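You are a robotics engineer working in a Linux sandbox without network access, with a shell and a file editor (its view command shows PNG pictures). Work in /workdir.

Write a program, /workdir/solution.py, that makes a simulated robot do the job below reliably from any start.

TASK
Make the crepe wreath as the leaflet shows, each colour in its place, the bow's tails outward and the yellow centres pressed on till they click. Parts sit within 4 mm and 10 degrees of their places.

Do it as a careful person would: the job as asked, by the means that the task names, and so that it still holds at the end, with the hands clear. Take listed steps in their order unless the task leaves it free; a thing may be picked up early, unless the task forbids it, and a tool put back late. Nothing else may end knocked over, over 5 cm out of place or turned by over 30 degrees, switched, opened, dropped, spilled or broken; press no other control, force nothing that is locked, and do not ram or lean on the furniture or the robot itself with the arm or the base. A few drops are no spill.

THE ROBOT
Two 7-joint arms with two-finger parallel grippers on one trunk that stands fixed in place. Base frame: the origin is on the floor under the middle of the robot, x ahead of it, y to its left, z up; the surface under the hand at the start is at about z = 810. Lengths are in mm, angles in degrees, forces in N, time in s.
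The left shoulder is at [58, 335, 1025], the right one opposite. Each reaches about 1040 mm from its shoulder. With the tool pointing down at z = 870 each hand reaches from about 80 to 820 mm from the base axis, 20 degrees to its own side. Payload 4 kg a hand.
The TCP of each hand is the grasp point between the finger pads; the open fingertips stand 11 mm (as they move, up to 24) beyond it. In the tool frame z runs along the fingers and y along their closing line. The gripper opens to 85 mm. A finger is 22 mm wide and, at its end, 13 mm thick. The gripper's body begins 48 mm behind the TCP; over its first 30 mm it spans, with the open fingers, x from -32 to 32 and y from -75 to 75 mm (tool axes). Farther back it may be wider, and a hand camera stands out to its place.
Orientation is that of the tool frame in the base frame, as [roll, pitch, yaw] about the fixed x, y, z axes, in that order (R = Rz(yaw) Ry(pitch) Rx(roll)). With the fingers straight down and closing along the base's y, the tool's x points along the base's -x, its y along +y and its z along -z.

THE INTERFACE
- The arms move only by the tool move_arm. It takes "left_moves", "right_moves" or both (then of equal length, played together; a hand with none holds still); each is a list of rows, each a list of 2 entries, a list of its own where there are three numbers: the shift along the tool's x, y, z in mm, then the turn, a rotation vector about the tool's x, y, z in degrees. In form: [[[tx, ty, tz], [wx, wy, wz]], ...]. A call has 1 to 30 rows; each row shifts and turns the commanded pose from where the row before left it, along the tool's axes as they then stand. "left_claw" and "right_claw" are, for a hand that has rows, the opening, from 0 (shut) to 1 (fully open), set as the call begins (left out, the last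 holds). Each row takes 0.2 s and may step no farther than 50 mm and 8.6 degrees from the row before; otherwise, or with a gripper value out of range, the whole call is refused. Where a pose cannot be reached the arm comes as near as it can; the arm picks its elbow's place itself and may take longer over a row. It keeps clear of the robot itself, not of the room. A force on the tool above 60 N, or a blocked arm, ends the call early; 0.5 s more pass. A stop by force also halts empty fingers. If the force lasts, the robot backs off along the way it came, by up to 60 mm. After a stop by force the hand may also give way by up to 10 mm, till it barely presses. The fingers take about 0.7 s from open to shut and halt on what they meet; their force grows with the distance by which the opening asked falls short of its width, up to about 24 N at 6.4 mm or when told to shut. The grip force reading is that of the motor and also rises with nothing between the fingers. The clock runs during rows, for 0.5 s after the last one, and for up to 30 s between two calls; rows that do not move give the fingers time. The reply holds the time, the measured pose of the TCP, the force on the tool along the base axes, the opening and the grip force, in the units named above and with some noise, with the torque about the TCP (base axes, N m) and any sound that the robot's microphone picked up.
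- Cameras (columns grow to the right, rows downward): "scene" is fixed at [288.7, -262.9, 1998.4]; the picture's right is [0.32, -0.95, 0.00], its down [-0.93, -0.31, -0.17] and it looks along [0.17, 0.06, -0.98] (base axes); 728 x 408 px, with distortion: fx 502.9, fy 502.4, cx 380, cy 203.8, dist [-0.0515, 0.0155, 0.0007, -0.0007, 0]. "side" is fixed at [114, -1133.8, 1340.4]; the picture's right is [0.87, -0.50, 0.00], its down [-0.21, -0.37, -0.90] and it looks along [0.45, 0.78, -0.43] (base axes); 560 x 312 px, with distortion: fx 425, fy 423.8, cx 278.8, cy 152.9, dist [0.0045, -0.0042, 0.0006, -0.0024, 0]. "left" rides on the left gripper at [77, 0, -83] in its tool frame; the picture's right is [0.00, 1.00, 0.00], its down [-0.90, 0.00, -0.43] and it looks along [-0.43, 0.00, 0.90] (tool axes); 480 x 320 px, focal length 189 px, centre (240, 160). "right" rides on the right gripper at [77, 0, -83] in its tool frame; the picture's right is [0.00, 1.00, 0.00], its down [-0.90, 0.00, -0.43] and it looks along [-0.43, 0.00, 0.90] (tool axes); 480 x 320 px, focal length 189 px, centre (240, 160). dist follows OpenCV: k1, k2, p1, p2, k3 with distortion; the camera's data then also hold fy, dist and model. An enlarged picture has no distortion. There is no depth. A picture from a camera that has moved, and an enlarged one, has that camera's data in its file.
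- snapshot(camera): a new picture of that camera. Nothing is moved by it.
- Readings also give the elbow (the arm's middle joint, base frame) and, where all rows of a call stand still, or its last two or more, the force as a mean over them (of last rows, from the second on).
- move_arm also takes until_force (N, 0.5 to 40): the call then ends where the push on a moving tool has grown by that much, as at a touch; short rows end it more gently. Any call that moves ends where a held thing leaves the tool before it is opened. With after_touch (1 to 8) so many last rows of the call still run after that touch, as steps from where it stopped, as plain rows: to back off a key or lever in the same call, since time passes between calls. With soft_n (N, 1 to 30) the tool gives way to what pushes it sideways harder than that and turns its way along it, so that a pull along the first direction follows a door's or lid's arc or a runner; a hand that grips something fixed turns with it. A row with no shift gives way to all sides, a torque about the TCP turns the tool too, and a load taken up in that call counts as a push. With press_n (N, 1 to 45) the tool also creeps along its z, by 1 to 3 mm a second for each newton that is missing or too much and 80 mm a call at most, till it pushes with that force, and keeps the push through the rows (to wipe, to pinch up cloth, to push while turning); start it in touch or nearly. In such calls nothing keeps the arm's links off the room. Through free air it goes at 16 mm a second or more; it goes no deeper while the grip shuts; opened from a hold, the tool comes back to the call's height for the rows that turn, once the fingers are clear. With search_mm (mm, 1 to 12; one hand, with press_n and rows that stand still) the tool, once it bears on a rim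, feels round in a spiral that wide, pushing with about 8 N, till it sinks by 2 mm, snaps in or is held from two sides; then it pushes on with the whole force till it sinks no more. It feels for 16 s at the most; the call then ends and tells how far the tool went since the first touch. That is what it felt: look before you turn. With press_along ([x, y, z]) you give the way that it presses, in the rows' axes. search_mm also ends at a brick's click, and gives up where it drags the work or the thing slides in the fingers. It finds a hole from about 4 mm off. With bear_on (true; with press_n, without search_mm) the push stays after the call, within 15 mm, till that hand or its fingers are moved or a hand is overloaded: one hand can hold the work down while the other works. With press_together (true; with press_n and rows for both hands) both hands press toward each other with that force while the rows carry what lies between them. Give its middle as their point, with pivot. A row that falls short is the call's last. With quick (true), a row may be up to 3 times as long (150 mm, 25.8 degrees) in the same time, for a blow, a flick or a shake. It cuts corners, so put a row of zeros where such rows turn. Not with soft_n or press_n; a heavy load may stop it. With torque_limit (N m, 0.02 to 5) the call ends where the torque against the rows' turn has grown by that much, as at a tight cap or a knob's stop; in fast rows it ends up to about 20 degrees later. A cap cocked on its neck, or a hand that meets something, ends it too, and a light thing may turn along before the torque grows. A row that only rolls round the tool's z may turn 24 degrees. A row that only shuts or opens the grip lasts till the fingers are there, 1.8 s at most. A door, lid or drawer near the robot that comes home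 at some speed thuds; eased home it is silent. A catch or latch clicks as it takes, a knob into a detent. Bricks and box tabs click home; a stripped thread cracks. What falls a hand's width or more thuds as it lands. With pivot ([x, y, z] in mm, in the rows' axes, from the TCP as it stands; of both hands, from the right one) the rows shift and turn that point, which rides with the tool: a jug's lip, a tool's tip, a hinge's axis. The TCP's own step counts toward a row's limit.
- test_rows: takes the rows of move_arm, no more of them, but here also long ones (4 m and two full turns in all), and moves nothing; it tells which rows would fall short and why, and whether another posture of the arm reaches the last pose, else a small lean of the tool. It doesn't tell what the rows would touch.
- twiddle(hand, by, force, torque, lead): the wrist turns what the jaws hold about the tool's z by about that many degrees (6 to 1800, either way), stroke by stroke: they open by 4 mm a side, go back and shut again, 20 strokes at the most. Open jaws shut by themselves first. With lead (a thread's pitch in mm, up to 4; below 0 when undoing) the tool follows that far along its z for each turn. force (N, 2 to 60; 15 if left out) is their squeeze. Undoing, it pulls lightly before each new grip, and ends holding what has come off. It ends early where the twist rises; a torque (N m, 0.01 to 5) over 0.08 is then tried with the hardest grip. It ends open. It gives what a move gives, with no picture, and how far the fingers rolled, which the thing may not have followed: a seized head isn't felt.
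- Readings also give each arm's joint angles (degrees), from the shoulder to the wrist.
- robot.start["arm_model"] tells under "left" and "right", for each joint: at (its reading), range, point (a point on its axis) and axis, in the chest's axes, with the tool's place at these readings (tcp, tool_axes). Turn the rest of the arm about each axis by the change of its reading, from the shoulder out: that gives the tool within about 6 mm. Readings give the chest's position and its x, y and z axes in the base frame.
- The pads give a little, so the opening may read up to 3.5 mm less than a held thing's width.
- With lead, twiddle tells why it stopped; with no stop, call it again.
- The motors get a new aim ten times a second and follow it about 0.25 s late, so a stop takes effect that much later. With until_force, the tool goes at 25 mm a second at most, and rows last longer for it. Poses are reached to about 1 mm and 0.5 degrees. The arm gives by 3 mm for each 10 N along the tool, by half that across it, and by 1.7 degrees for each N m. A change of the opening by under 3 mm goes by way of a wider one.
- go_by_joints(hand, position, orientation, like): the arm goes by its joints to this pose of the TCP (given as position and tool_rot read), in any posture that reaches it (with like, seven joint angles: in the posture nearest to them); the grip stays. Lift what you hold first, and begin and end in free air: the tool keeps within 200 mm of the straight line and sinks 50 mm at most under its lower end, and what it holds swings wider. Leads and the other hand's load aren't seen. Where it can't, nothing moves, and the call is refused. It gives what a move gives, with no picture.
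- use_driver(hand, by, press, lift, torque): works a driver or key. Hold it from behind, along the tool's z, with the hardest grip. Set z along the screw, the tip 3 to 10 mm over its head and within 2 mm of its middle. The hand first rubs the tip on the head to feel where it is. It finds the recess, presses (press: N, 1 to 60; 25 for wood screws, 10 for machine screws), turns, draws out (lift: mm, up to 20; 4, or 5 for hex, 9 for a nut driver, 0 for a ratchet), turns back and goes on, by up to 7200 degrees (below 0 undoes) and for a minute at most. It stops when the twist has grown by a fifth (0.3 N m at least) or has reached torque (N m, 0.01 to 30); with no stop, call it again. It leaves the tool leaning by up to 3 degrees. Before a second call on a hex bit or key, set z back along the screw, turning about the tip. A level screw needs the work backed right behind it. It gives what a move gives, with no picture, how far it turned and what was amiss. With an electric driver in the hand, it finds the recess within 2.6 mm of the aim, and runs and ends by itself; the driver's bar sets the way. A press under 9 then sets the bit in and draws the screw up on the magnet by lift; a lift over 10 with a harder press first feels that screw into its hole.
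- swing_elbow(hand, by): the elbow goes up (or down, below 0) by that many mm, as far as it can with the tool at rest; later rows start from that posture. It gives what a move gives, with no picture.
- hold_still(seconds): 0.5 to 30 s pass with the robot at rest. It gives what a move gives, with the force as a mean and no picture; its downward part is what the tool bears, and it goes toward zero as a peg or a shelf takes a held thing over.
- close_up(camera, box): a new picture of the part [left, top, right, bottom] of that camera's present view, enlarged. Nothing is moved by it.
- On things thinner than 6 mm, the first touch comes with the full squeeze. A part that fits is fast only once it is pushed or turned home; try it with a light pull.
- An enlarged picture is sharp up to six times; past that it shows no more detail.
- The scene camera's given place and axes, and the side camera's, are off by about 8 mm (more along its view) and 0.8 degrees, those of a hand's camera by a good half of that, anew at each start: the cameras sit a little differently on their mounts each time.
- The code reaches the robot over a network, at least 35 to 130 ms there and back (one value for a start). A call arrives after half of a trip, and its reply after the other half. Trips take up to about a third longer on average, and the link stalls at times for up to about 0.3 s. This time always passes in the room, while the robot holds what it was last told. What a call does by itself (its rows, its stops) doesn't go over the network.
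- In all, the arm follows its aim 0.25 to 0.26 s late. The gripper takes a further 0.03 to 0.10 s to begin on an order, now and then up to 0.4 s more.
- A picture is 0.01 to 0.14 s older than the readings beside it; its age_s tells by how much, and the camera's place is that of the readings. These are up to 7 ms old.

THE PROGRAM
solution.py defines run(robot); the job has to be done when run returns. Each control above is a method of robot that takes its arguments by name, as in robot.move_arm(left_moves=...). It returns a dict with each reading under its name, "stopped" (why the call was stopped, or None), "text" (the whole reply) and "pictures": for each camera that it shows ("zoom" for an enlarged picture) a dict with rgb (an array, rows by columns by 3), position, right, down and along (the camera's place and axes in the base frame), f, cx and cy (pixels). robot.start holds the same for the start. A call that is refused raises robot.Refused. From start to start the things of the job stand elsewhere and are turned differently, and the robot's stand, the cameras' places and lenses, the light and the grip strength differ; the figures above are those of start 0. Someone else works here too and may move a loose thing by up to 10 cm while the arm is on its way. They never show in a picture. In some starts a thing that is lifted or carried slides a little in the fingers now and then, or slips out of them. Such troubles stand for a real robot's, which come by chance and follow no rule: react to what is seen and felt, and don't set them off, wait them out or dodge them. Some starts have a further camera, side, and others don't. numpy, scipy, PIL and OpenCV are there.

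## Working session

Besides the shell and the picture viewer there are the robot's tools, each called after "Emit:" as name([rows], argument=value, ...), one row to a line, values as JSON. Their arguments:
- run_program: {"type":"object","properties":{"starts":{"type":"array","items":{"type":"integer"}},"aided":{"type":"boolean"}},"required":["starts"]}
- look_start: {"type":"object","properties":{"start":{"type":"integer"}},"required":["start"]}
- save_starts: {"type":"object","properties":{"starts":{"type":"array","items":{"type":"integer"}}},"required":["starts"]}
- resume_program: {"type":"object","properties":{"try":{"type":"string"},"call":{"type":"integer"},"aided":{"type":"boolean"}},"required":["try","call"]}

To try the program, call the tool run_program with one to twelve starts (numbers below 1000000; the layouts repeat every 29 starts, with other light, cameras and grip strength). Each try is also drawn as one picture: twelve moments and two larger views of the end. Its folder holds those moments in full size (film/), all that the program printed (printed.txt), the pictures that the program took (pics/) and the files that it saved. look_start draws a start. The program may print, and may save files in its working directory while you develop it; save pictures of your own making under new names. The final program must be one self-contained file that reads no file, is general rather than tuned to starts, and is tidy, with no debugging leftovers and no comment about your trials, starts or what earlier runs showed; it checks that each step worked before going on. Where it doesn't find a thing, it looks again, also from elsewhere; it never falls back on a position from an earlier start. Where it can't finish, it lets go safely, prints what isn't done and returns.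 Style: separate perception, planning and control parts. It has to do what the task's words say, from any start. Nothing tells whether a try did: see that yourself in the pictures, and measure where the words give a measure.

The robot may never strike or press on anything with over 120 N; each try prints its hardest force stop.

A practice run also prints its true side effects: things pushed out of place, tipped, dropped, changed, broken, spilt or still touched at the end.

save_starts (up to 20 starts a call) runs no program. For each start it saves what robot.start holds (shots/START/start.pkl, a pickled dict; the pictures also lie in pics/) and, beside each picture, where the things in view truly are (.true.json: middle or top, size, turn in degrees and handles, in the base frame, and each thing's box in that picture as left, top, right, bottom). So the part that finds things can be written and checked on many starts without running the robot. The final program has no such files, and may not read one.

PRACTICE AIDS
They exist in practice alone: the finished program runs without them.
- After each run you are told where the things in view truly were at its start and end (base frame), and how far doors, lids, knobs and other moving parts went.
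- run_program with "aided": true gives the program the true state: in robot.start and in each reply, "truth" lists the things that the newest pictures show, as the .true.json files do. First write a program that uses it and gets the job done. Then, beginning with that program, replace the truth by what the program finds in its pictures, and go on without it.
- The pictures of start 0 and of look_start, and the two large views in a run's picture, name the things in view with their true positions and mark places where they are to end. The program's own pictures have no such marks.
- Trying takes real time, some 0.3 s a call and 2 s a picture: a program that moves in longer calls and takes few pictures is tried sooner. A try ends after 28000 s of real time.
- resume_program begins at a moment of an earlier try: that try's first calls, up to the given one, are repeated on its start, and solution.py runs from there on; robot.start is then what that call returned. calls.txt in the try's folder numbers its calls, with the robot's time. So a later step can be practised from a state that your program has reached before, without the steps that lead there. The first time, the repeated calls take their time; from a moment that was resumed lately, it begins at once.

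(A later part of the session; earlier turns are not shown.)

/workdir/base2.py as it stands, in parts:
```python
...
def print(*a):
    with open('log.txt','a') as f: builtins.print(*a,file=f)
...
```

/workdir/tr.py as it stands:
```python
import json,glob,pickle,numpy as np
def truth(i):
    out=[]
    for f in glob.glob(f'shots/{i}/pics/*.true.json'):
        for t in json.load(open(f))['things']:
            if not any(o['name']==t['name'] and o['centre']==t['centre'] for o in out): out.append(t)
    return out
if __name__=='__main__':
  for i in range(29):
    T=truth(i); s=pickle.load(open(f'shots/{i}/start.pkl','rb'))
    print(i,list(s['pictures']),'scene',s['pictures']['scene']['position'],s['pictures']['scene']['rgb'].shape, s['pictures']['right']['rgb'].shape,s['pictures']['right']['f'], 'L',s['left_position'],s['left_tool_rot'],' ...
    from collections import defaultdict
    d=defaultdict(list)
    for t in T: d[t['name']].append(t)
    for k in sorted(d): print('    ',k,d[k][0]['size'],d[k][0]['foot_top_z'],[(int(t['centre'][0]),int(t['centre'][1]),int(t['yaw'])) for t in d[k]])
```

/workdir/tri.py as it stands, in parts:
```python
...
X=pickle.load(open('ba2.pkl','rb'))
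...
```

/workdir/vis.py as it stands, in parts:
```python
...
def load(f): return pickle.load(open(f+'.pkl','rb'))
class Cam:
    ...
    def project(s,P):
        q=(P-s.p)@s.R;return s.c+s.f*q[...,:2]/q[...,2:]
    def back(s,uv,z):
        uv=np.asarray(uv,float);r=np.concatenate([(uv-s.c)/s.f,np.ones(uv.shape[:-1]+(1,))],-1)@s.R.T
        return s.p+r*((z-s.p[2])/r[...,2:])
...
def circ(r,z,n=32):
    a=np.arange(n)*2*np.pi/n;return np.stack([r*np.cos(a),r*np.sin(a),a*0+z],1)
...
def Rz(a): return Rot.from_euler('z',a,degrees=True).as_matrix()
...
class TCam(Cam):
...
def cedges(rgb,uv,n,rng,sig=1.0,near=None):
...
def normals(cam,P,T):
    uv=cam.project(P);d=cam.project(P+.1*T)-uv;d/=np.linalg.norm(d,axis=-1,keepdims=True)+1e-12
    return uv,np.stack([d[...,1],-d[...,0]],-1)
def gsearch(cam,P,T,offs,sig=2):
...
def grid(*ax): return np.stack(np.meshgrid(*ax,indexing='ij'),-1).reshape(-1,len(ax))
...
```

View /workdir/m.png

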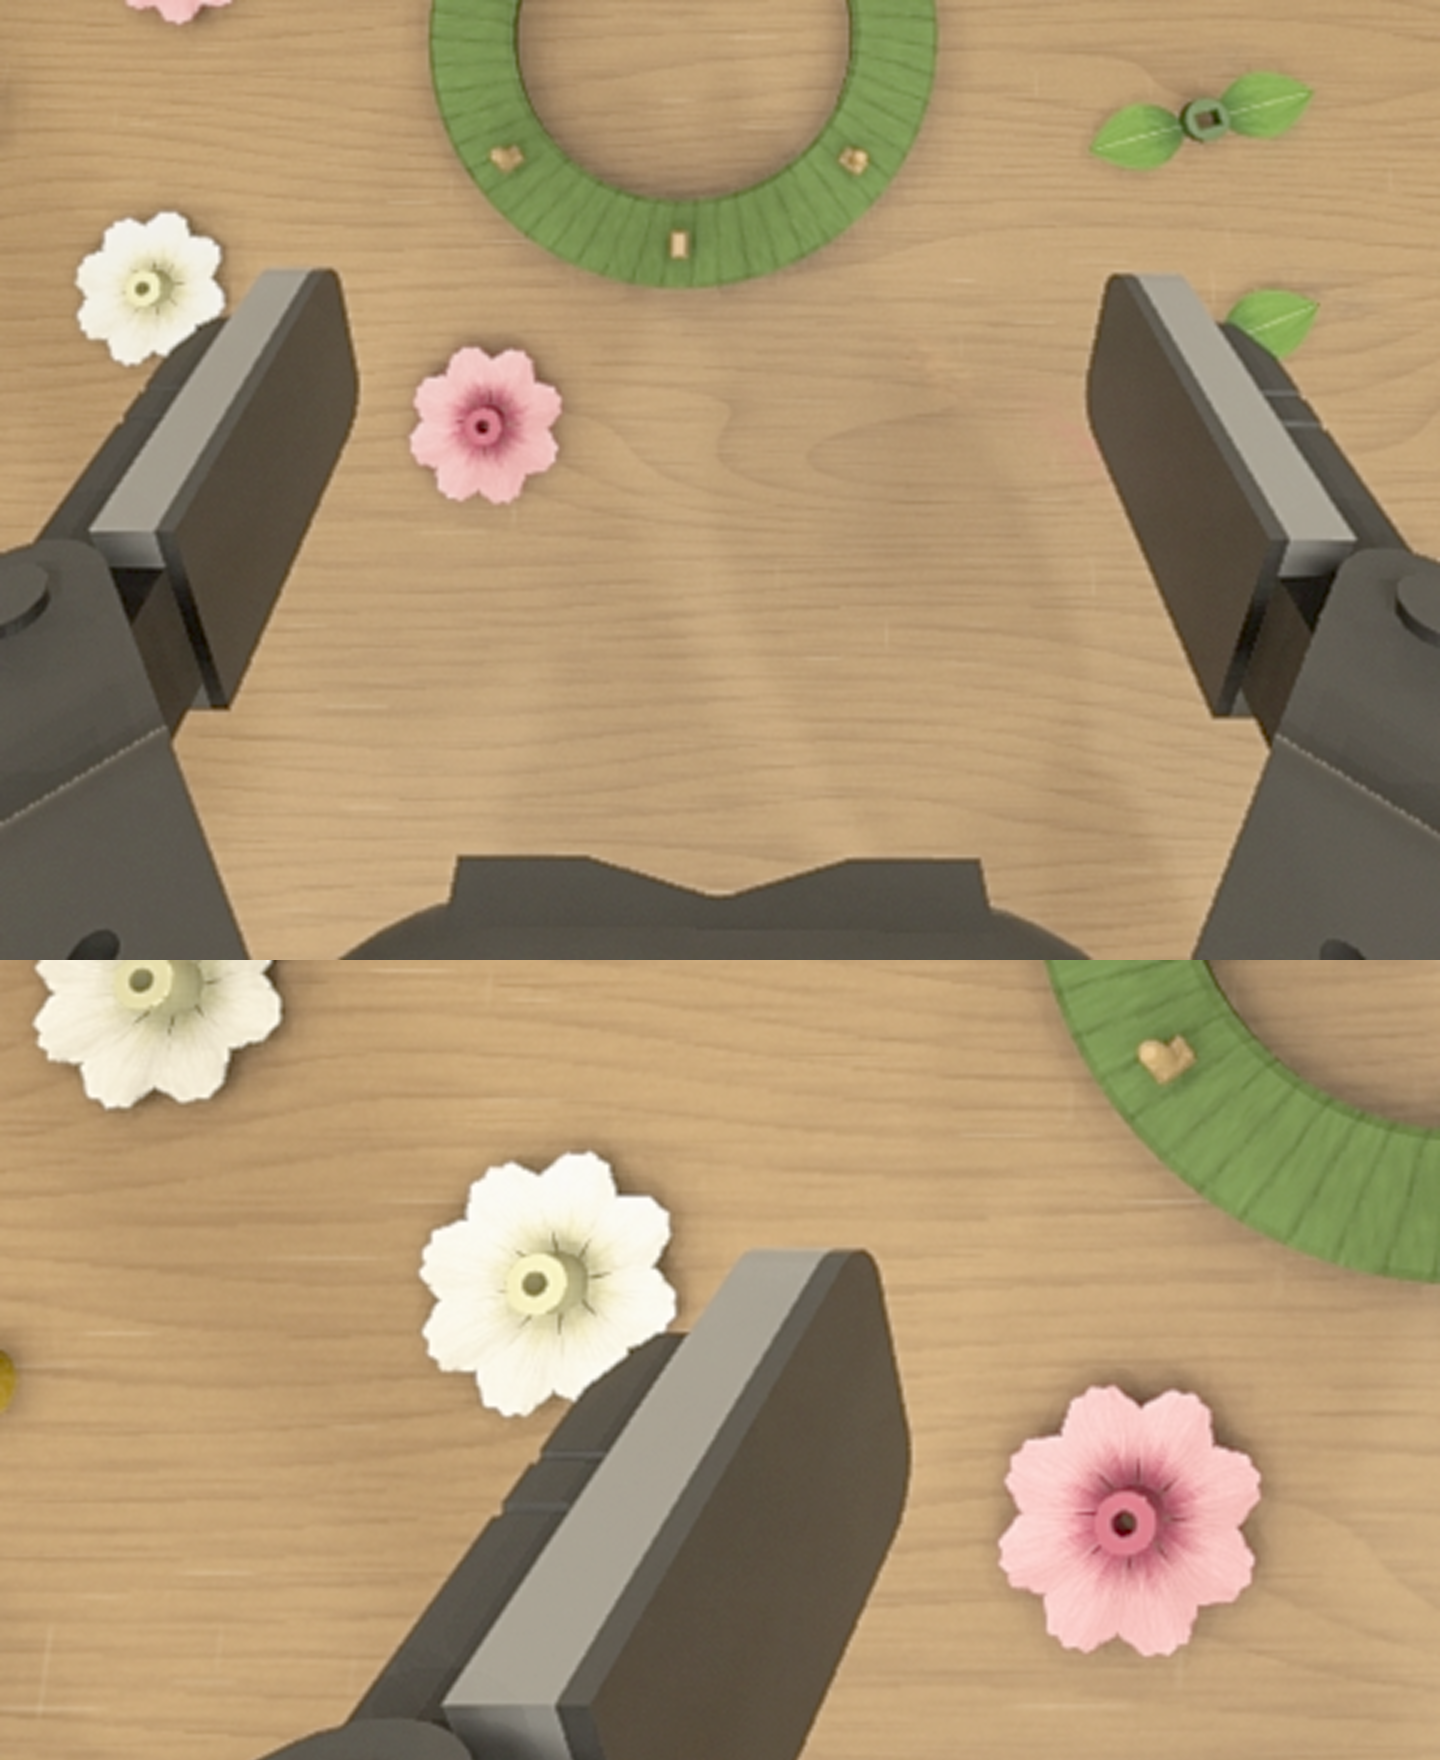

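```bash
cd /workdir; cat > fing.py <<'E'
from vis import *
from tri import X
import glob
p=load('runs/009_start17/right_fc');cam=TCam(p,X[17,'right'][:6],tool=True)
def bk(uv,ax,val):
    r=cam.R@np.r_[(np.array(uv)/3-cam.c)/cam.f,1];return cam.p+r*(val-cam.p[ax])/r[ax]
S=[((100,518),(255,285),0,11),((165,520),(300,287),0,11),((102,531),(150,531),0,11),((275,270),(322,269),0,9),((343,290),(356,365),1,-42.5),((350,430),(235,695),1,-42.5),((198,708),(224,708),0,-11),((178,760),(243,945),0,19),((468,856),(578,857),2,-48),((600,860),(695,891),2,-48),((457,864),(452,896),2,-48),((52,525),(116,435),0,6.5)]
S0=np.array([[bk(a,ax,v),bk(b,ax,v)] for a,b,ax,v in S]);N=[10,10,5,5,8,12,3,10,8,6,4,6]
def pts(S):
    P=np.vstack([np.linspace(*s,n) for s,n in zip(S,N)]);T=np.vstack([np.tile((s[1]-s[0])/np.linalg.norm(s[1]-s[0]),(n,1)) for s,n in zip(S,N)])
    m=[1,-1,1];return np.vstack([P,P*m]),np.vstack([T,T*m])
def calib(pics,S):
    P,T=pts(S);c=np.zeros(6)
    g=np.arange(-12,12.1,1.);o,s=gsearch(TCam(pics[0],c,tool=True),P[::2],T[::2],grid(g,g,g),3)
    g=np.arange(-1.5,1.6,.3);o2,s=gsearch(TCam(pics[0],c,tool=True),P+o,T,grid(g,g,g),1.5);c[:3]=-o-o2
    for rng in (4,2.5,2):
        ob=[]
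        for p in pics:
            uv,n=normals(TCam(p,c,tool=True),P,T);e,st=cedges(p['rgb'],uv,n,rng);ob.append((e,n,np.minimum(st/15,1)))
        f=lambda c:np.r_[np.concatenate([w*np.sum((TCam(p,c,tool=True).project(P)-e)*n,1) for p,(e,n,w) in zip(pics,ob)]),c[3:]*.5]
        r=least_squares(f,c,loss='cauchy',f_scale=rng/8);c=r.x
    return c,ob,s,np.median(np.abs(r.fun[r.fun!=0]))
if __name__=='__main__':
    print(S0.reshape(-1,6))
    D={(st,h):[load(f'runs/009_start{st}/{h}_{k}') for k in ('fc','fa','fb')] for st in (0,17,9,3,8,15,21,24,26,14) for h in ('left','right')}
    S=S0.copy()
    from scipy.sparse import lil_matrix
    for it in range(2):
        R={k:calib(v,S) for k,v in D.items()}
        def f(x):
            S=x[:S0.size].reshape(S0.shape);P,T=pts(S);out=[]
            for i,(k,pics) in enumerate(D.items()):
                c=x[S0.size+6*i:][:6]
                out+=[w*np.sum((TCam(p,c,tool=True).project(P)-e)*n,1) for p,(e,n,w) in zip(pics,R[k][1])]
            return np.concatenate(out)
        def F(x):
            r=f(x);r=np.sign(r)*np.sqrt(np.log1p((r/.3)**2))*.3
            pr=[(x[S0.size+6*i:][:6]-X[k][:6])/np.array([.25]*3+[.07]*3)*.6 if k in X else x[S0.size+6*i:][3:6]*.5 for i,k in enumerate(D)]
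            return np.r_[r,np.concatenate(pr),(x[:S0.size]-S0.ravel())*.2]
        r=least_squares(F,np.r_[S.ravel(),np.concatenate([R[k][0] for k in D])],max_nfev=12,x_scale='jac');S=r.x[:S0.size].reshape(S0.shape)
    print(S.reshape(-1,6).round(2).tolist());pickle.dump(S,open('fing.pkl','wb'))
    for k,v in D.items():
        c,_,s,m=calib(v,S);c1=calib(v[:1],S)[0];print(k,c.round(2),'%.2f %.2f'%(s,m),'1pic',(c1-c).round(2),(c-X[k][:6]).round(2) if k in X else '')
E
time python3 fing.py
```

```text
[[ 11.    -49.158 -24.695  11.    -49.048   5.238]
 [ 11.    -43.928 -24.848  11.    -44.208   4.941]
 [ 11.    -48.333 -25.932  11.    -44.591 -25.903]
 [  9.    -49.384  10.56    9.    -44.269  10.789]
 [  5.952 -42.5    11.047  -4.536 -42.5    10.723]
 [ -9.958 -42.5     6.048 -10.136 -42.5   -25.085]
 [-11.    -45.648 -25.707 -11.    -43.379 -25.691]
 [ 19.    -30.13  -48.046  19.    -22.901 -56.686]
 [  9.836 -14.925 -48.      9.819  -8.385 -48.   ]
 [  9.526  -7.091 -48.      6.316  -1.461 -48.   ]
 [  8.996 -15.67  -48.      5.566 -16.342 -48.   ]
 [  6.5   -56.057 -21.521   6.5   -56.016 -11.404]]
[[10.81, -49.51, -24.61, 10.83, -49.43, 5.09], [10.86, -44.34, -24.69, 10.93, -44.27, 4.87], [11.05, -48.3, -26.16, 11.14, -44.58, -26.21], [10.0, -49.42, 9.42, 9.59, -44.28, 9.87], [5.88, -42.88, 11.74, -4.54, -42.88, 11.73], [-11.47, -42.98, 6.16, -11.3, -42.89, -24.96], [-11.53, -45.73, -25.67, -11.89, -43.53, -25.39], [16.76, -30.27, -47.98, 16.97, -22.94, -56.55], [10.14, -14.92, -48.16, 10.11, -8.36, -48.16], [10.13, -7.25, -48.34, 10.16, -1.89, -49.75], [9.66, -15.54, -49.35, 7.32, -16.13, -51.56], [7.01, -56.24, -21.39, 6.56, -56.55, -11.38]]
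(0, 'left') [ 1.01 -0.59 -1.07  0.31  0.22  0.23] 0.92 0.10 1pic [-0.03  0.   -0.04  0.04 -0.   -0.01] [ 0.24  0.53  0.43 -0.06 -0.18 -0.01]
(0, 'right') [-2.4  -5.19  1.78  0.15 -0.41 -0.46] 0.84 0.13 1pic [-0.05  0.01 -0.05  0.05 -0.    0.  ] [ 0.05 -0.07 -0.18 -0.01  0.01 -0.04]
(17, 'left') [ 0.24 -3.02 -5.18  0.23  0.08  0.18] 0.95 0.10 1pic [ 0.01 -0.01 -0.01  0.    0.01  0.01] [ 0.17  0.   -0.01 -0.08 -0.01  0.03]
(17, 'right') [ 1.72  0.04 -0.77 -0.22 -0.22 -0.31] 0.93 0.08 1pic [-0.04 -0.   -0.02  0.03 -0.   -0.01] [-0.01 -0.04 -0.07  0.01  0.01 -0.04]
(9, 'left') [ 4.34 -2.77 -8.38 -0.28  0.07  0.22] 0.95 0.07 1pic [-0.04 -0.01 -0.05  0.04 -0.   -0.01] [-0.31 -0.   -0.21  0.08  0.01 -0.01]
(9, 'right') [-4.8   1.06  0.62  0.46  0.06  0.01] 0.93 0.09 1pic [-0.04  0.01 -0.02  0.04 -0.    0.01] [-0.09  0.09  0.17  0.01 -0.06  0.11]
(3, 'left') [ 5.07 -0.29 -9.62  0.14  0.08 -0.23] 0.94 0.07 1pic [-0.02 -0.01 -0.02  0.02  0.   -0.  ] 
(3, 'right') [-4.11 -1.04 -3.8  -0.32  0.19 -0.06] 0.95 0.09 1pic [ 0.01  0.01  0.02 -0.01 -0.01 -0.01] 
(8, 'left') [ 6.54 -1.49 -6.32 -0.14  0.14 -0.26] 0.89 0.13 1pic [-0.11 -0.03 -0.1   0.08  0.01 -0.  ] 
(8, 'right') [-3.46  1.47  4.65 -0.23 -0.44  0.12] 0.83 0.14 1pic [-0.08 -0.03 -0.08  0.08  0.01 -0.02] 
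(15, 'left') [-0.53 -3.8   1.13  0.5  -0.27 -0.13] 0.84 0.10 1pic [-0.07  0.01 -0.06  0.06 -0.    0.01] 
(15, 'right') [ 2.18  1.56  2.18 -0.39 -0.18 -0.09] 0.86 0.10 1pic [-0.04 -0.02 -0.04  0.04  0.01  0.  ] 
(21, 'left') [-6.31  1.92  5.11 -0.14  0.2   0.07] 0.85 0.11 1pic [-0.04 -0.01 -0.04  0.04  0.   -0.01] 
(21, 'right') [-1.38  2.37  0.67 -0.    0.16 -0.08] 0.93 0.10 1pic [-0.05 -0.01 -0.03  0.04  0.   -0.02] 
(24, 'left') [ 1.53  3.56 -4.9   0.12  0.12 -0.05] 0.93 0.09 1pic [-0.1   0.   -0.07  0.08  0.    0.01] 
(24, 'right') [ 2.17 -2.49 -4.53 -0.38  0.    0.17] 0.95 0.09 1pic [-0.04  0.01 -0.01  0.02 -0.01 -0.  ] 
(26, 'left') [ 4.65 -1.12 -9.87  0.22 -0.29  0.06] 0.94 0.11 1pic [-0.05 -0.   -0.03  0.03  0.   -0.  ] 
(26, 'right') [ 0.25  1.98 -1.71 -0.23 -0.17 -0.13] 0.93 0.13 1pic [ 0.03 -0.    0.01 -0.01  0.    0.  ] 
(14, 'left') [-3.47  1.63  8.75  0.55  0.36 -0.34] 0.55 0.09 1pic [ 0.01  0.05  0.02 -0.01 -0.02  0.01] 
(14, 'right') [1.98 2.75 3.65 0.03 0.29 0.27] 0.73 0.10 1pic [-0.02  0.01 -0.01  0.02  0.    0.01] 
real	1m18.285s
user	1m24.960s
sys	0m4.371s
```

```bash
cd /workdir; cat > col.py <<'E'
from vis import *
from tr import truth
import glob,matplotlib;matplotlib.use('Agg');import matplotlib.pyplot as plt
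rows={}
for d in glob.glob('runs/009_start*')+glob.glob('runs/006_start*'):
    st=int(d.split('start')[1]);T=truth(st)
    for f in glob.glob(d+'/*_sur[012].pkl'):
        p=load(f[:-4]);cam=Cam(p);im=p['rgb'].astype(np.float32)
        def samp(P):
            uv=(cam.project(P)-.5).astype(np.float32)
            if (uv<2).any() or (uv[:,0]>477).any() or (uv[:,1]>175).any(): return None
            return cv2.remap(im,uv[None,:,0],uv[None,:,1],cv2.INTER_LINEAR)[0]
        G=grid(np.arange(280,800,10),np.arange(-650,250,10),[810.]);uv=cam.project(G).astype(int);ok=(uv>=0).all(1)&(uv[:,0]<480)&(uv[:,1]<175)
        tb=np.median(im[uv[ok,1],uv[ok,0]],0);rows.setdefault('tb',[]).append(tb)
        def add(n,P):
            v=samp(P)
            if v is not None: rows.setdefault(n,[]).append(np.log((np.median(v,0)+10)/(tb+10)))
        for t in T:
            c=np.array(t['centre'],float);n=t['name']
            if 'bloom' in n: add(n[:4]+'_out',c+circ(24,0));add(n[:4]+'_in',c+circ(10,0));add('table',c+circ(48,-6));add('rim',c+circ(38,-6))
            if 'centre' in n: add('centre',c+circ(4,3))
            if 'ring' in n: add('ring',c+circ(108,-8))
            if 'leaf' in n: add('leaf',c+np.array([[30,3,0],[-30,3,0],[25,-4,0],[-25,-4,0]])@Rz(t['yaw']).T)
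            if 'bow' in n: add('bow',c+np.array([[-20,30,0],[-20,-30,0],[-20,25,0],[-20,-25,0]])@Rz(t['yaw']).T)
tb=np.array(rows.pop('tb'));print(np.percentile(tb,[0,10,50,90,100],axis=0));print(np.percentile(np.log(tb[:,:2]/tb[:,1:]),[0,10,50,90,100],axis=0))
fig,ax=plt.subplots(1,2,figsize=(18,9))
for n,v in rows.items():
    v=np.array(v);ax[0].plot(v[:,0]-v[:,1],v[:,1]-v[:,2],'o' if len(ax[0].lines)<10 else 'x',ms=3,label=n);ax[1].plot(v[:,1],v[:,1]-v[:,2],'o' if len(ax[1].lines)<10 else 'x',ms=3)
ax[0].legend();[a.grid() for a in ax];plt.tight_layout();plt.savefig('m.png',dpi=90)
E
python3 col.py
```

```text
Traceback (most recent call last):
  File "/workdir/col.py", line 3, in <module>
    import glob,matplotlib;matplotlib.use('Agg');import matplotlib.pyplot as plt
    ^^^^^^^^^^^^^^^^^^^^^^
ModuleNotFoundError: No module named 'matplotlib'
```

View /workdir/m.png

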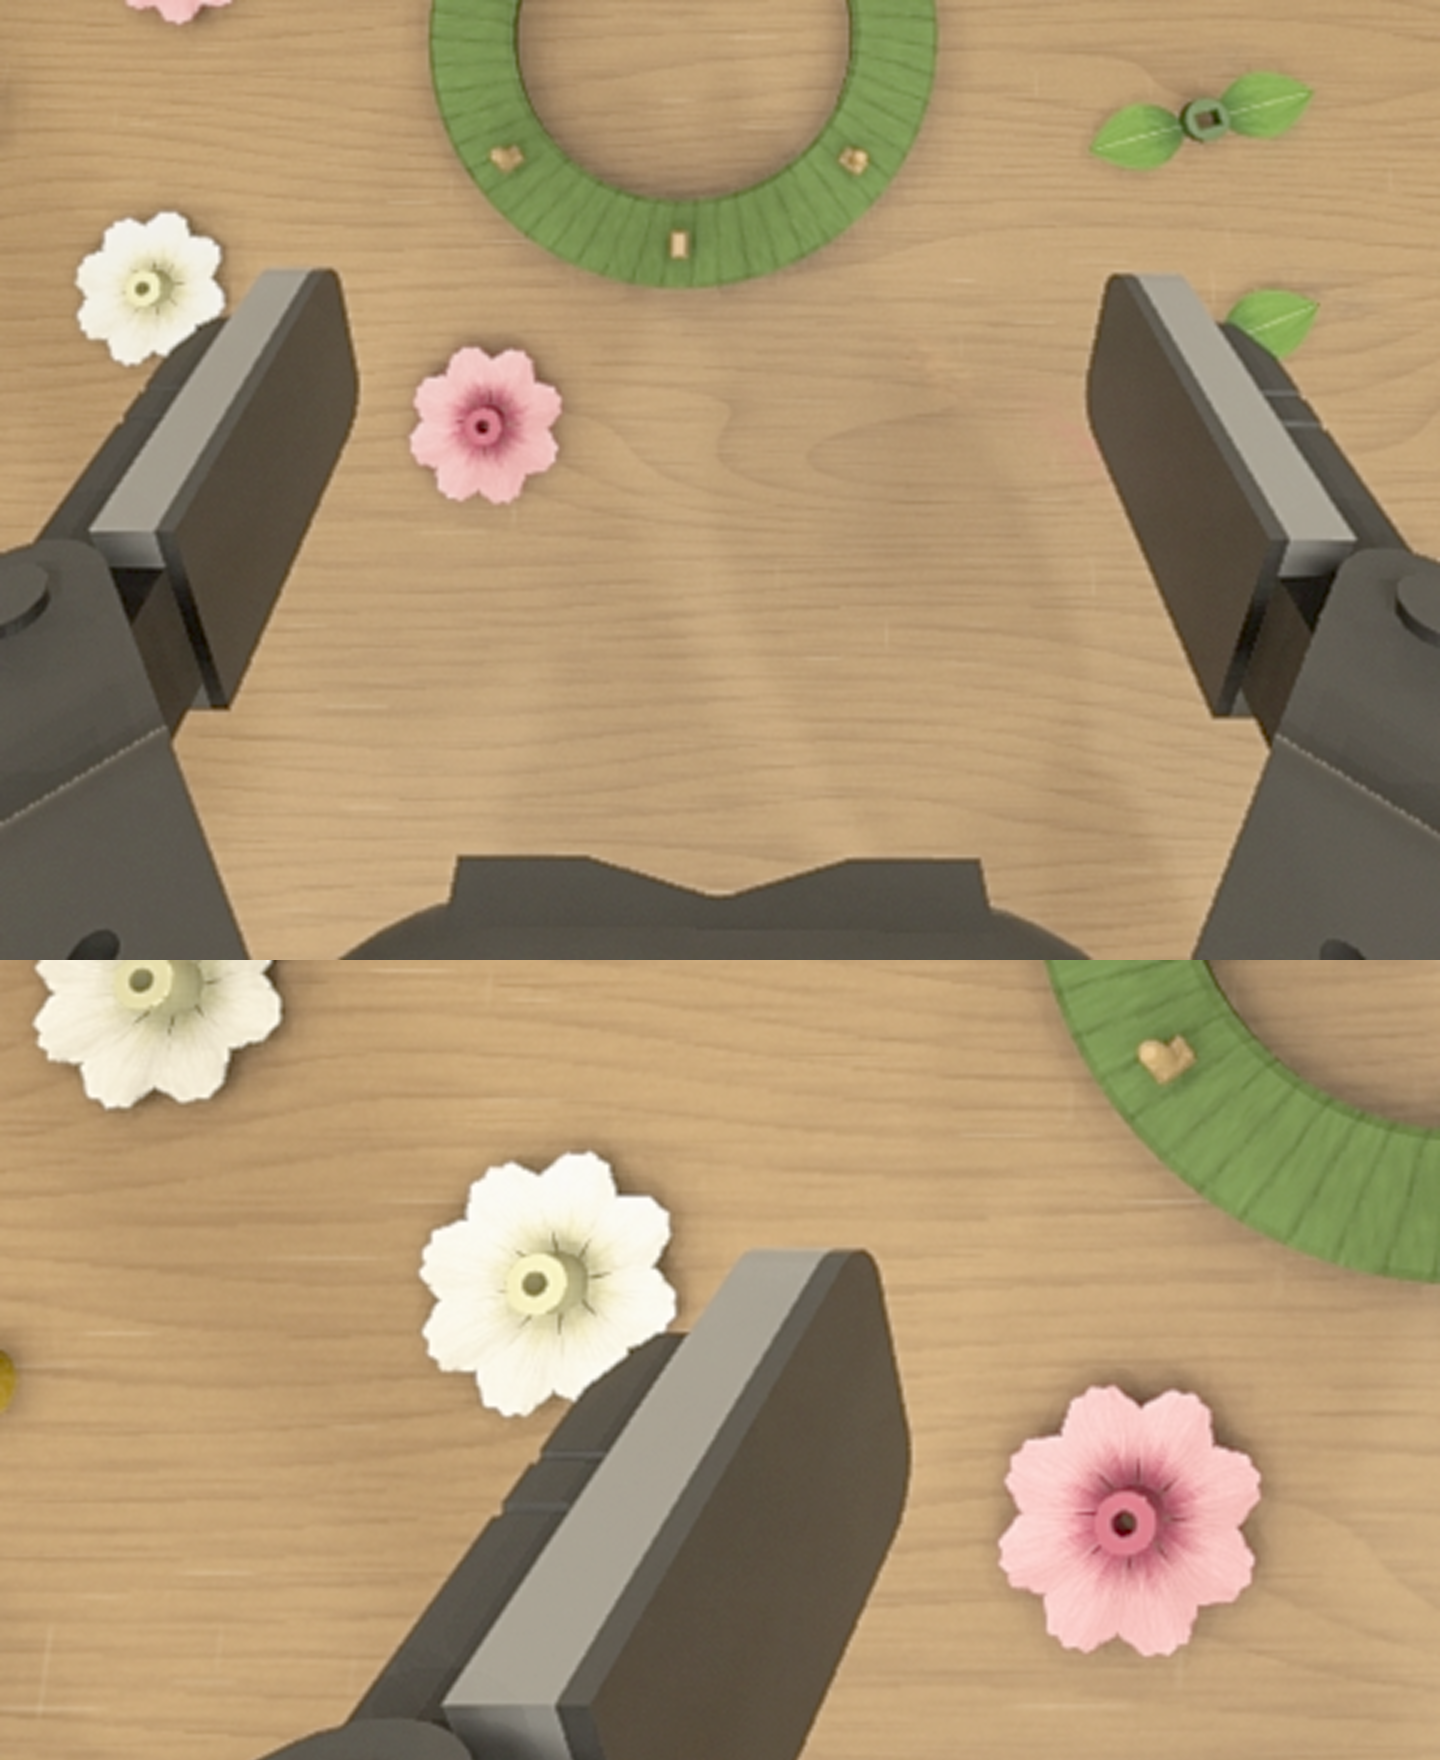

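```bash
cd /workdir; sed -i "s/^import glob,matplotlib.*/import glob/; /^fig,ax/,\$d" col.py; cat >> col.py <<'E'
im=np.full((900,1500,3),255,np.uint8)
cols=dict(pink_out=(255,150,200),pink_in=(200,0,120),whit_out=(150,150,150),whit_in=(0,0,0),oran_out=(255,170,0),oran_in=(220,80,0),table=(120,80,30),rim=(0,200,255),centre=(200,200,0),ring=(0,90,0),leaf=(0,220,0),bow=(255,0,0))
f=lambda a,b:(int(350+a*400),int(600-b*350));g=lambda l,b:(int(1200+l*300),int(600-b*350))
for k in np.arange(-.75,1.6,.25):
    cv2.line(im,f(k,-1),f(k,2),(225,)*3);cv2.line(im,f(-1,k),f(3,k),(225,)*3);cv2.putText(im,'%.2f'%k,f(k,-.82),0,.4,(0,0,0));cv2.putText(im,'%.2f'%k,f(-.85,k),0,.4,(0,0,0))
for k in np.arange(-.5,1,.25):cv2.line(im,g(k,-1),g(k,2),(225,)*3);cv2.putText(im,'%.2f'%k,g(k,-.82),0,.4,(0,0,0))
for n,v in rows.items():
    for d in v:
        cv2.circle(im,f(d[0]-d[1],d[1]-d[2]),2,cols[n],-1)
        if n not in('bow',):cv2.circle(im,g(d[1],d[1]-d[2]),2,cols[n],-1)
cv2.imwrite('m.png',im[...,::-1])
E
python3 col.py
```

```text
[[133.   97.   55. ]
 [143.  106.   66. ]
 [171.5 130.   85. ]
 [217.5 172.  115. ]
 [255.  207.  137. ]]
[[0.207 0.342]
 [0.234 0.385]
 [0.27  0.428]
 [0.32  0.521]
 [0.373 0.567]]
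```

View /workdir/m.png

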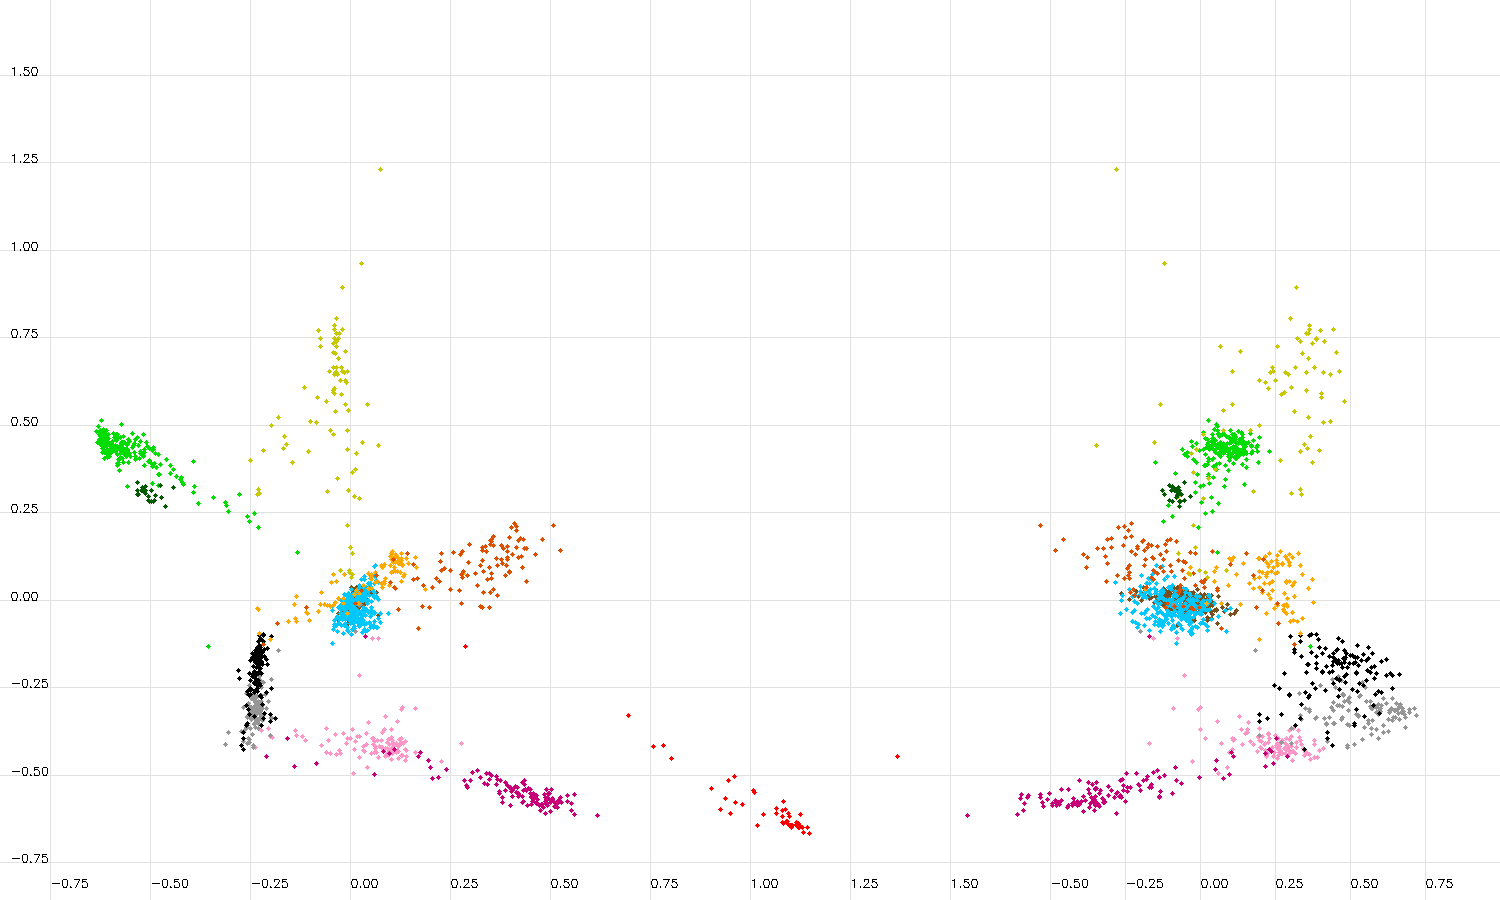

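```bash
mkdir -p /workdir/src; cd /workdir; cat > src/a_common.py <<'E'
"""Makes the crepe wreath: bow, leaves, blooms and centres, in the leaflet's order.

The file has five parts: geometry, shapes, perception, planning and control; the job at its
end joins them. Lengths are in mm, angles in degrees, forces in N.
"""
from dataclasses import dataclass, field, replace
from itertools import product

import cv2
import numpy as np
from scipy.optimize import least_squares
from scipy.spatial.transform import Rotation


# ======================================================================================
# Geometry
# ======================================================================================

UP = np.array([0.0, 0.0, 1.0])
TABLE_Z = 810.0


def wrap(angle, period=360.0):
    return (angle + period / 2) % period - period / 2


def bearing(vector):
    return np.degrees(np.arctan2(vector[1], vector[0]))


def toward(angle):
    return np.array([np.cos(np.radians(angle)), np.sin(np.radians(angle)), 0.0])


def unit(vectors):
    return vectors / (np.linalg.norm(vectors, axis=-1, keepdims=True) + 1e-12)


def apart(a, b):
    """Distance between points, seen from above."""
    return np.linalg.norm(np.asarray(a)[..., :2] - np.asarray(b)[..., :2], axis=-1)


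def turn(vector):
    return Rotation.from_rotvec(vector, degrees=True).as_matrix()


def turn_vector(matrix):
    return Rotation.from_matrix(matrix).as_rotvec(degrees=True)


def grid(*axes):
    return np.stack(np.meshgrid(*axes, indexing="ij"), -1).reshape(-1, len(axes)).astype(float)


def span(reach, step):
    return np.arange(-round(reach / step), round(reach / step) + 1) * step


class Pose:
    """A rigid frame; `@` chains it with another frame or maps points out of it."""

    def __init__(self, p=(0, 0, 0), R=np.eye(3)):
        self.p, self.R = np.array(p, float), np.array(R, float)

    @staticmethod
    def level(p, yaw):
        return Pose(p, turn(yaw * UP))

    def __matmul__(self, other):
        if isinstance(other, Pose):
            return Pose(self @ other.p, self.R @ other.R)
        return np.asarray(other, float) @ self.R.T + self.p

    def inverse(self):
        return Pose(-self.p @ self.R, self.R.T)

    def shifted(self, by):
        return Pose(self.p + by, self.R)

    def nudged(self, by):
        """Shifted by by[:3] and turned in place by by[3:], both along the outer axes."""
        return Pose(self.p + by[:3], turn(by[3:]) @ self.R)

    @property
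    def yaw(self):
        return bearing(self.R[:, 0])

    @property
    def lean(self):
        return np.degrees(np.arccos(np.clip(self.R[2, 2], -1, 1)))


E
cat > src/c_view.py <<'E'
# ======================================================================================
# Perception
# ======================================================================================

CAMERA = Pose([77, 0, -83], np.array([[0, -0.90246, -0.43077], [1, 0, 0], [0, -0.43077, 0.90246]]))


class View:
    """A picture, the pose of its camera, and the solids that block part of it."""

    def __init__(self, picture, camera, blockers=()):
        self.rgb = picture["rgb"].astype(np.float32)
        self.focal, self.middle = picture["f"], np.array([picture["cx"], picture["cy"]])
        self.camera = camera
        self.smooth = cv2.GaussianBlur(self.rgb, (0, 0), 0.7)
        self.open = np.zeros(self.rgb.shape[:2], np.uint8)
        self.open[3:-3, 3:-3] = 1
        for solid in blockers:
            self.cover(self.open, solid[self.outline(solid)], 3)

    def project(self, points):
        q = (points - self.camera.p) @ self.camera.R
        return np.clip(self.middle + self.focal * q[..., :2] / np.maximum(q[..., 2:], 1), -9e3, 9e3)

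    def pixel_size(self, point):
        return np.linalg.norm(point - self.camera.p) / self.focal

    def outline(self, solid):
        return cv2.convexHull(self.project(solid).astype(np.float32), returnPoints=False).ravel()

    def cover(self, mask, polygon, rim):
        corners = [np.round(self.project(polygon) - 0.5).astype(np.int32)]
        cv2.fillPoly(mask, corners, 0)
        cv2.polylines(mask, corners, True, 0, rim)

    def normals(self, points, tangents):
        pixels = self.project(points)
        along = unit(self.project(points + 0.1 * tangents) - pixels)
        return pixels, along[:, ::-1] * [1, -1]


def sample(image, pixels):
    """The image's values at a two-dimensional array of pixel places; zero outside it."""
    places = (pixels - 0.5).astype(np.float32)
    return cv2.remap(image, places[..., 0], places[..., 1], cv2.INTER_LINEAR)


# ---- Edges ---------------------------------------------------------------------------

def visible_edges(view, shape, pose, spacing=5.0):
    """Points and tangents, in the shape's frame, along the edges that the view should show."""
    mask, points, tangents = view.open.copy(), [np.zeros((0, 3))], [np.zeros((0, 3))]
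    for piece in reversed(shape):
        corners = piece.points
        if piece.solid:
            corners = corners[view.outline(pose @ corners)]
        if piece.sharp:
            loop = np.vstack([corners, corners[:1]])
            pixels = view.project(pose @ loop)
            run = np.r_[0, np.cumsum(np.linalg.norm(np.diff(pixels, axis=0), axis=1))]
            at = np.arange(0.3, run[-1], spacing * piece.sharp)[:20000]
            spots = np.stack([np.interp(at, run, loop[:, i]) for i in range(3)], 1)
            seen = sample(mask, view.project(pose @ spots)[None])[0] > 0 if len(at) else []
            points.append(spots[seen])
            tangents.append(unit(np.diff(loop, axis=0))[np.searchsorted(run, at) - 1][seen])
        if piece.opaque:
            view.cover(mask, pose @ corners, 3)
    return np.vstack(points), np.vstack(tangents)


def edge_field(view, blur):
    image = cv2.GaussianBlur(np.log(view.rgb + 25), (0, 0), blur)
    return [cv2.Sobel(image, -1, dx, 1 - dx) * blur / 8 for dx in (1, 0)]


def edge_scores(view, slopes, points, tangents, shifts):
    """For each shift, how well the picture's gradients run across the shifted edges."""
    normals = view.normals(points, tangents)[1].astype(np.float32)
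    nx, ny = normals[:, :1], normals[:, 1:]
    scores = []
    for chunk in np.array_split(shifts, len(shifts) // 2000 + 1):
        pixels = view.project(points + chunk[:, None])
        gx, gy = sample(slopes[0], pixels), sample(slopes[1], pixels)
        across = np.linalg.norm(gx * nx + gy * ny, axis=2)
        along = np.linalg.norm(gx * ny - gy * nx, axis=2)
        scores.append(np.tanh((across - along) / 0.1).mean(1))
    return np.concatenate(scores)


def edge_search(view, shape, pose, shifts, turns=((0, 0, 0),), blur=2.0):
    """The best of the poses that the given shifts and turns reach."""
    slopes, best = edge_field(view, blur), (-1.0, pose)
    for by in turns:
        turned = pose.nudged(np.r_[0, 0, 0, by])
        points, tangents = visible_edges(view, shape, turned, 8.0)
        if len(points) >= 8:
            scores = edge_scores(view, slopes, turned @ points, tangents @ turned.R.T, shifts)
            if scores.max() > best[0]:
                best = scores.max(), turned.shifted(shifts[scores.argmax()])
    return best[1]


def nearest_edges(view, pixels, normals, reach):
    """Where the colour steps across each normal, and a weight for how clear the step is."""
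    steps = span(reach + 2, 0.5)
    colours = sample(view.smooth, pixels[:, None] + steps[:, None] * normals[:, None])
    colours = cv2.GaussianBlur(colours, (7, 1), 1.6, borderType=cv2.BORDER_REPLICATE)
    slope = np.linalg.norm(colours[:, 2:] - colours[:, :-2], axis=2)
    before, here, after = slope[:, :-2], slope[:, 1:-1], slope[:, 2:]
    steps = steps[2:-2]
    merit = np.sqrt(here) * np.exp(-(steps / reach) ** 2) * (here >= before) * (here > after)
    best = np.arange(len(pixels)), merit.argmax(1)
    bend = np.minimum(before - 2 * here + after, -1e-6)[best]
    offset = steps[best[1]] + np.clip(0.25 * (before - after)[best] / bend, -0.5, 0.5)
    return pixels + offset[:, None] * normals, np.minimum(here[best] / 10, 1) * (merit[best] > 0)


ON_TABLE = np.array([20, 20, 1e-3, 1e-3, 1e-3, 20])


def edge_fit(views, shape, pose, slack=ON_TABLE):
    """Refines a pose on the pictures' edges; slack says how freely each of its six axes may move.

    Returns the pose and, for each view, the share of expected edges that were found there.
    """
    change = np.zeros(6)
    for reach in (5.0, 3.0, 2.0):
        now, found = pose.nudged(change * slack), []
        for view in views:
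            points, tangents = visible_edges(view, shape, now)
            if len(points) < 8:
                return pose, [0.0] * len(views)
            pixels, normals = view.normals(now @ points, tangents @ now.R.T)
            found.append((view, points, normals, *nearest_edges(view, pixels, normals, reach)))

        def misses(change):
            now = pose.nudged(change * slack)
            return [((view.project(now @ points) - edges) * normals).sum(1)
                    for view, points, normals, edges, _ in found]

        def residuals(change):
            miss = np.concatenate(misses(change)) / (reach / 4)
            weight = np.concatenate([item[-1] for item in found])
            return np.r_[weight * np.sign(miss) * np.sqrt(np.log1p(miss ** 2)), change]

        change = least_squares(residuals, change, method="lm", max_nfev=80).x
    shares = [np.mean((abs(miss) < 1.2) & (item[-1] > 0.5))
              for miss, item in zip(misses(change), found)]
    return pose.nudged(change * slack), shares


E
cat > dev.py <<'E'
import glob,pickle,os,sys
_src=''.join(open(f).read() for f in sorted(glob.glob('/workdir/src/[a-y]_*.py')))
open('/workdir/_all.py','w').write(_src)
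from _all import *
np.set_printoptions(suppress=True,precision=2,linewidth=200)
def load(f): return pickle.load(open(f+'.pkl','rb'))
def show(view,shape,pose,s=2,col=(0,255,255),im=None):
    if im is None: im=cv2.resize(view.rgb.astype(np.uint8),None,fx=s,fy=s,interpolation=cv2.INTER_CUBIC)
    P,_=visible_edges(view,shape,pose)
    for u in view.project(pose@P)*s: cv2.circle(im,(int(u[0]),int(u[1])),1,col,-1)
    return im
def sheet(ims,cols,out='/workdir/m.png',w=None):
    ims=list(ims)
    if w: ims=[cv2.resize(i,(w,w*i.shape[0]//i.shape[1]),interpolation=cv2.INTER_AREA) for i in ims]
    while len(ims)%cols: ims.append(ims[0]*0)
    cv2.imwrite(out,np.vstack([np.hstack(ims[i:i+cols]) for i in range(0,len(ims),cols)])[...,::-1])
E
cat > mounts.py <<'E'
import fing,pickle,glob
from vis import load
S=pickle.load(open('fing.pkl','rb'));M={}
for d in glob.glob('runs/009_start*')+glob.glob('runs/006_start*'):
    st=int(d.split('start')[1])
    for h in ('left','right'):
        if (st,h) in M: continue
        p=load(f'{d}/{h}_fc');
        if '006' in d: print(st,h,p['w'],p['f'],p['cx'],p['cy'])
        if p['w']<80: 
            c=[load(f'{d}/{h}_f{k}') for k in 'abcde'];print([(q['w'],round(q['f'])) for q in c]);continue
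        c,_,s,m=fing.calib([p],S);M[st,h]=c
        if '006' in d: print(c,s,m)
pickle.dump(M,open('mounts.pkl','wb'))
E
python3 mounts.py; cat > t6.py <<'E'
from vis import *
M=pickle.load(open('mounts.pkl','rb'))
p=load('runs/007_start17/right_bloom3');cam=TCam(p,M[17,'right']);t=min((t for t in p['truth'] if 'bloom' in t['name']),key=lambda t:np.linalg.norm(t['centre']-cam.back([240,160.],820)));print(t,cam.p)
ims=[]
def top(cam,c,yaw,z,half):
    g=np.linspace(-half,half,900);X,Y=np.meshgrid(g,-g);P=np.stack([X,Y,X*0],-1)@Rz(yaw).T+[c[0],c[1],z];uv=(cam.project(P)-.5).astype(np.float32);im=cv2.remap(cam.rgb,uv[...,0],uv[...,1],cv2.INTER_CUBIC)
    for k in range(-60,61,10):
        u=int((k+half)/half*450);im[::3,np.clip(u,0,899)]=255;im[np.clip(u,0,899),::3]=255
    return im
ims.append(top(cam,t['centre'],t['yaw'],820,45))
ims.append(top(TCam(load('runs/007_start17/leaf3'),M[17,'right']),[630.7,-267.4],-176.4,813,60))
cv2.imwrite('m.png',np.hstack(ims)[...,::-1])
E
python3 t6.py
```

```text
5 left 85.3 384.8 241.0 40.8
[-0.52  -0.067 -7.211 -0.165  0.079 -0.252] 0.948767802494716 0.07396120406484713
5 right 84.9 384.8 241.0 40.8
[  3.014  -4.24  -10.683   0.177  -0.491   0.275] 0.8987140965074949 0.08881659325416
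12 left 85.1 384.8 241.0 40.8
[ 0.436  6.368 -4.244 -0.081  0.288 -0.07 ] 0.8241585743042551 0.21231270295562818
12 right 85.1 384.8 241.0 40.8
[ 2.391 -0.384  1.292  0.227  0.016 -0.063] 0.6135344733933135 0.17043784276361362
10 left 85.1 384.8 241.0 40.8
[-0.23  -2.621  5.424  0.117 -0.252  0.124] 0.5407696111635902 0.07334248205054983
10 right 85.3 384.8 241.0 40.8
[ 3.665 -4.99   1.763 -0.128  0.189 -0.014] 0.5677233774142028 0.11582393451701858
13 left 85.2 384.8 241.0 40.8
[-1.576 -4.807  6.735  0.258  0.039 -0.334] 0.5249449537028387 0.10144386414928808
13 right 85.0 384.8 241.0 40.8
[-3.485 -4.46  -1.947 -0.009 -0.514 -0.271] 0.7938222162474883 0.07304336141742686
{'name': 'pink crepe bloom', 'centre': [378.0, -14.0, 816.0], 'size': [70.0, 70.0, 13.0], 'yaw': 19.0, 'tilt': 0, 'foot_top_z': [810.0, 823.0]} [ 387.901  -35.86  1015.259]
```

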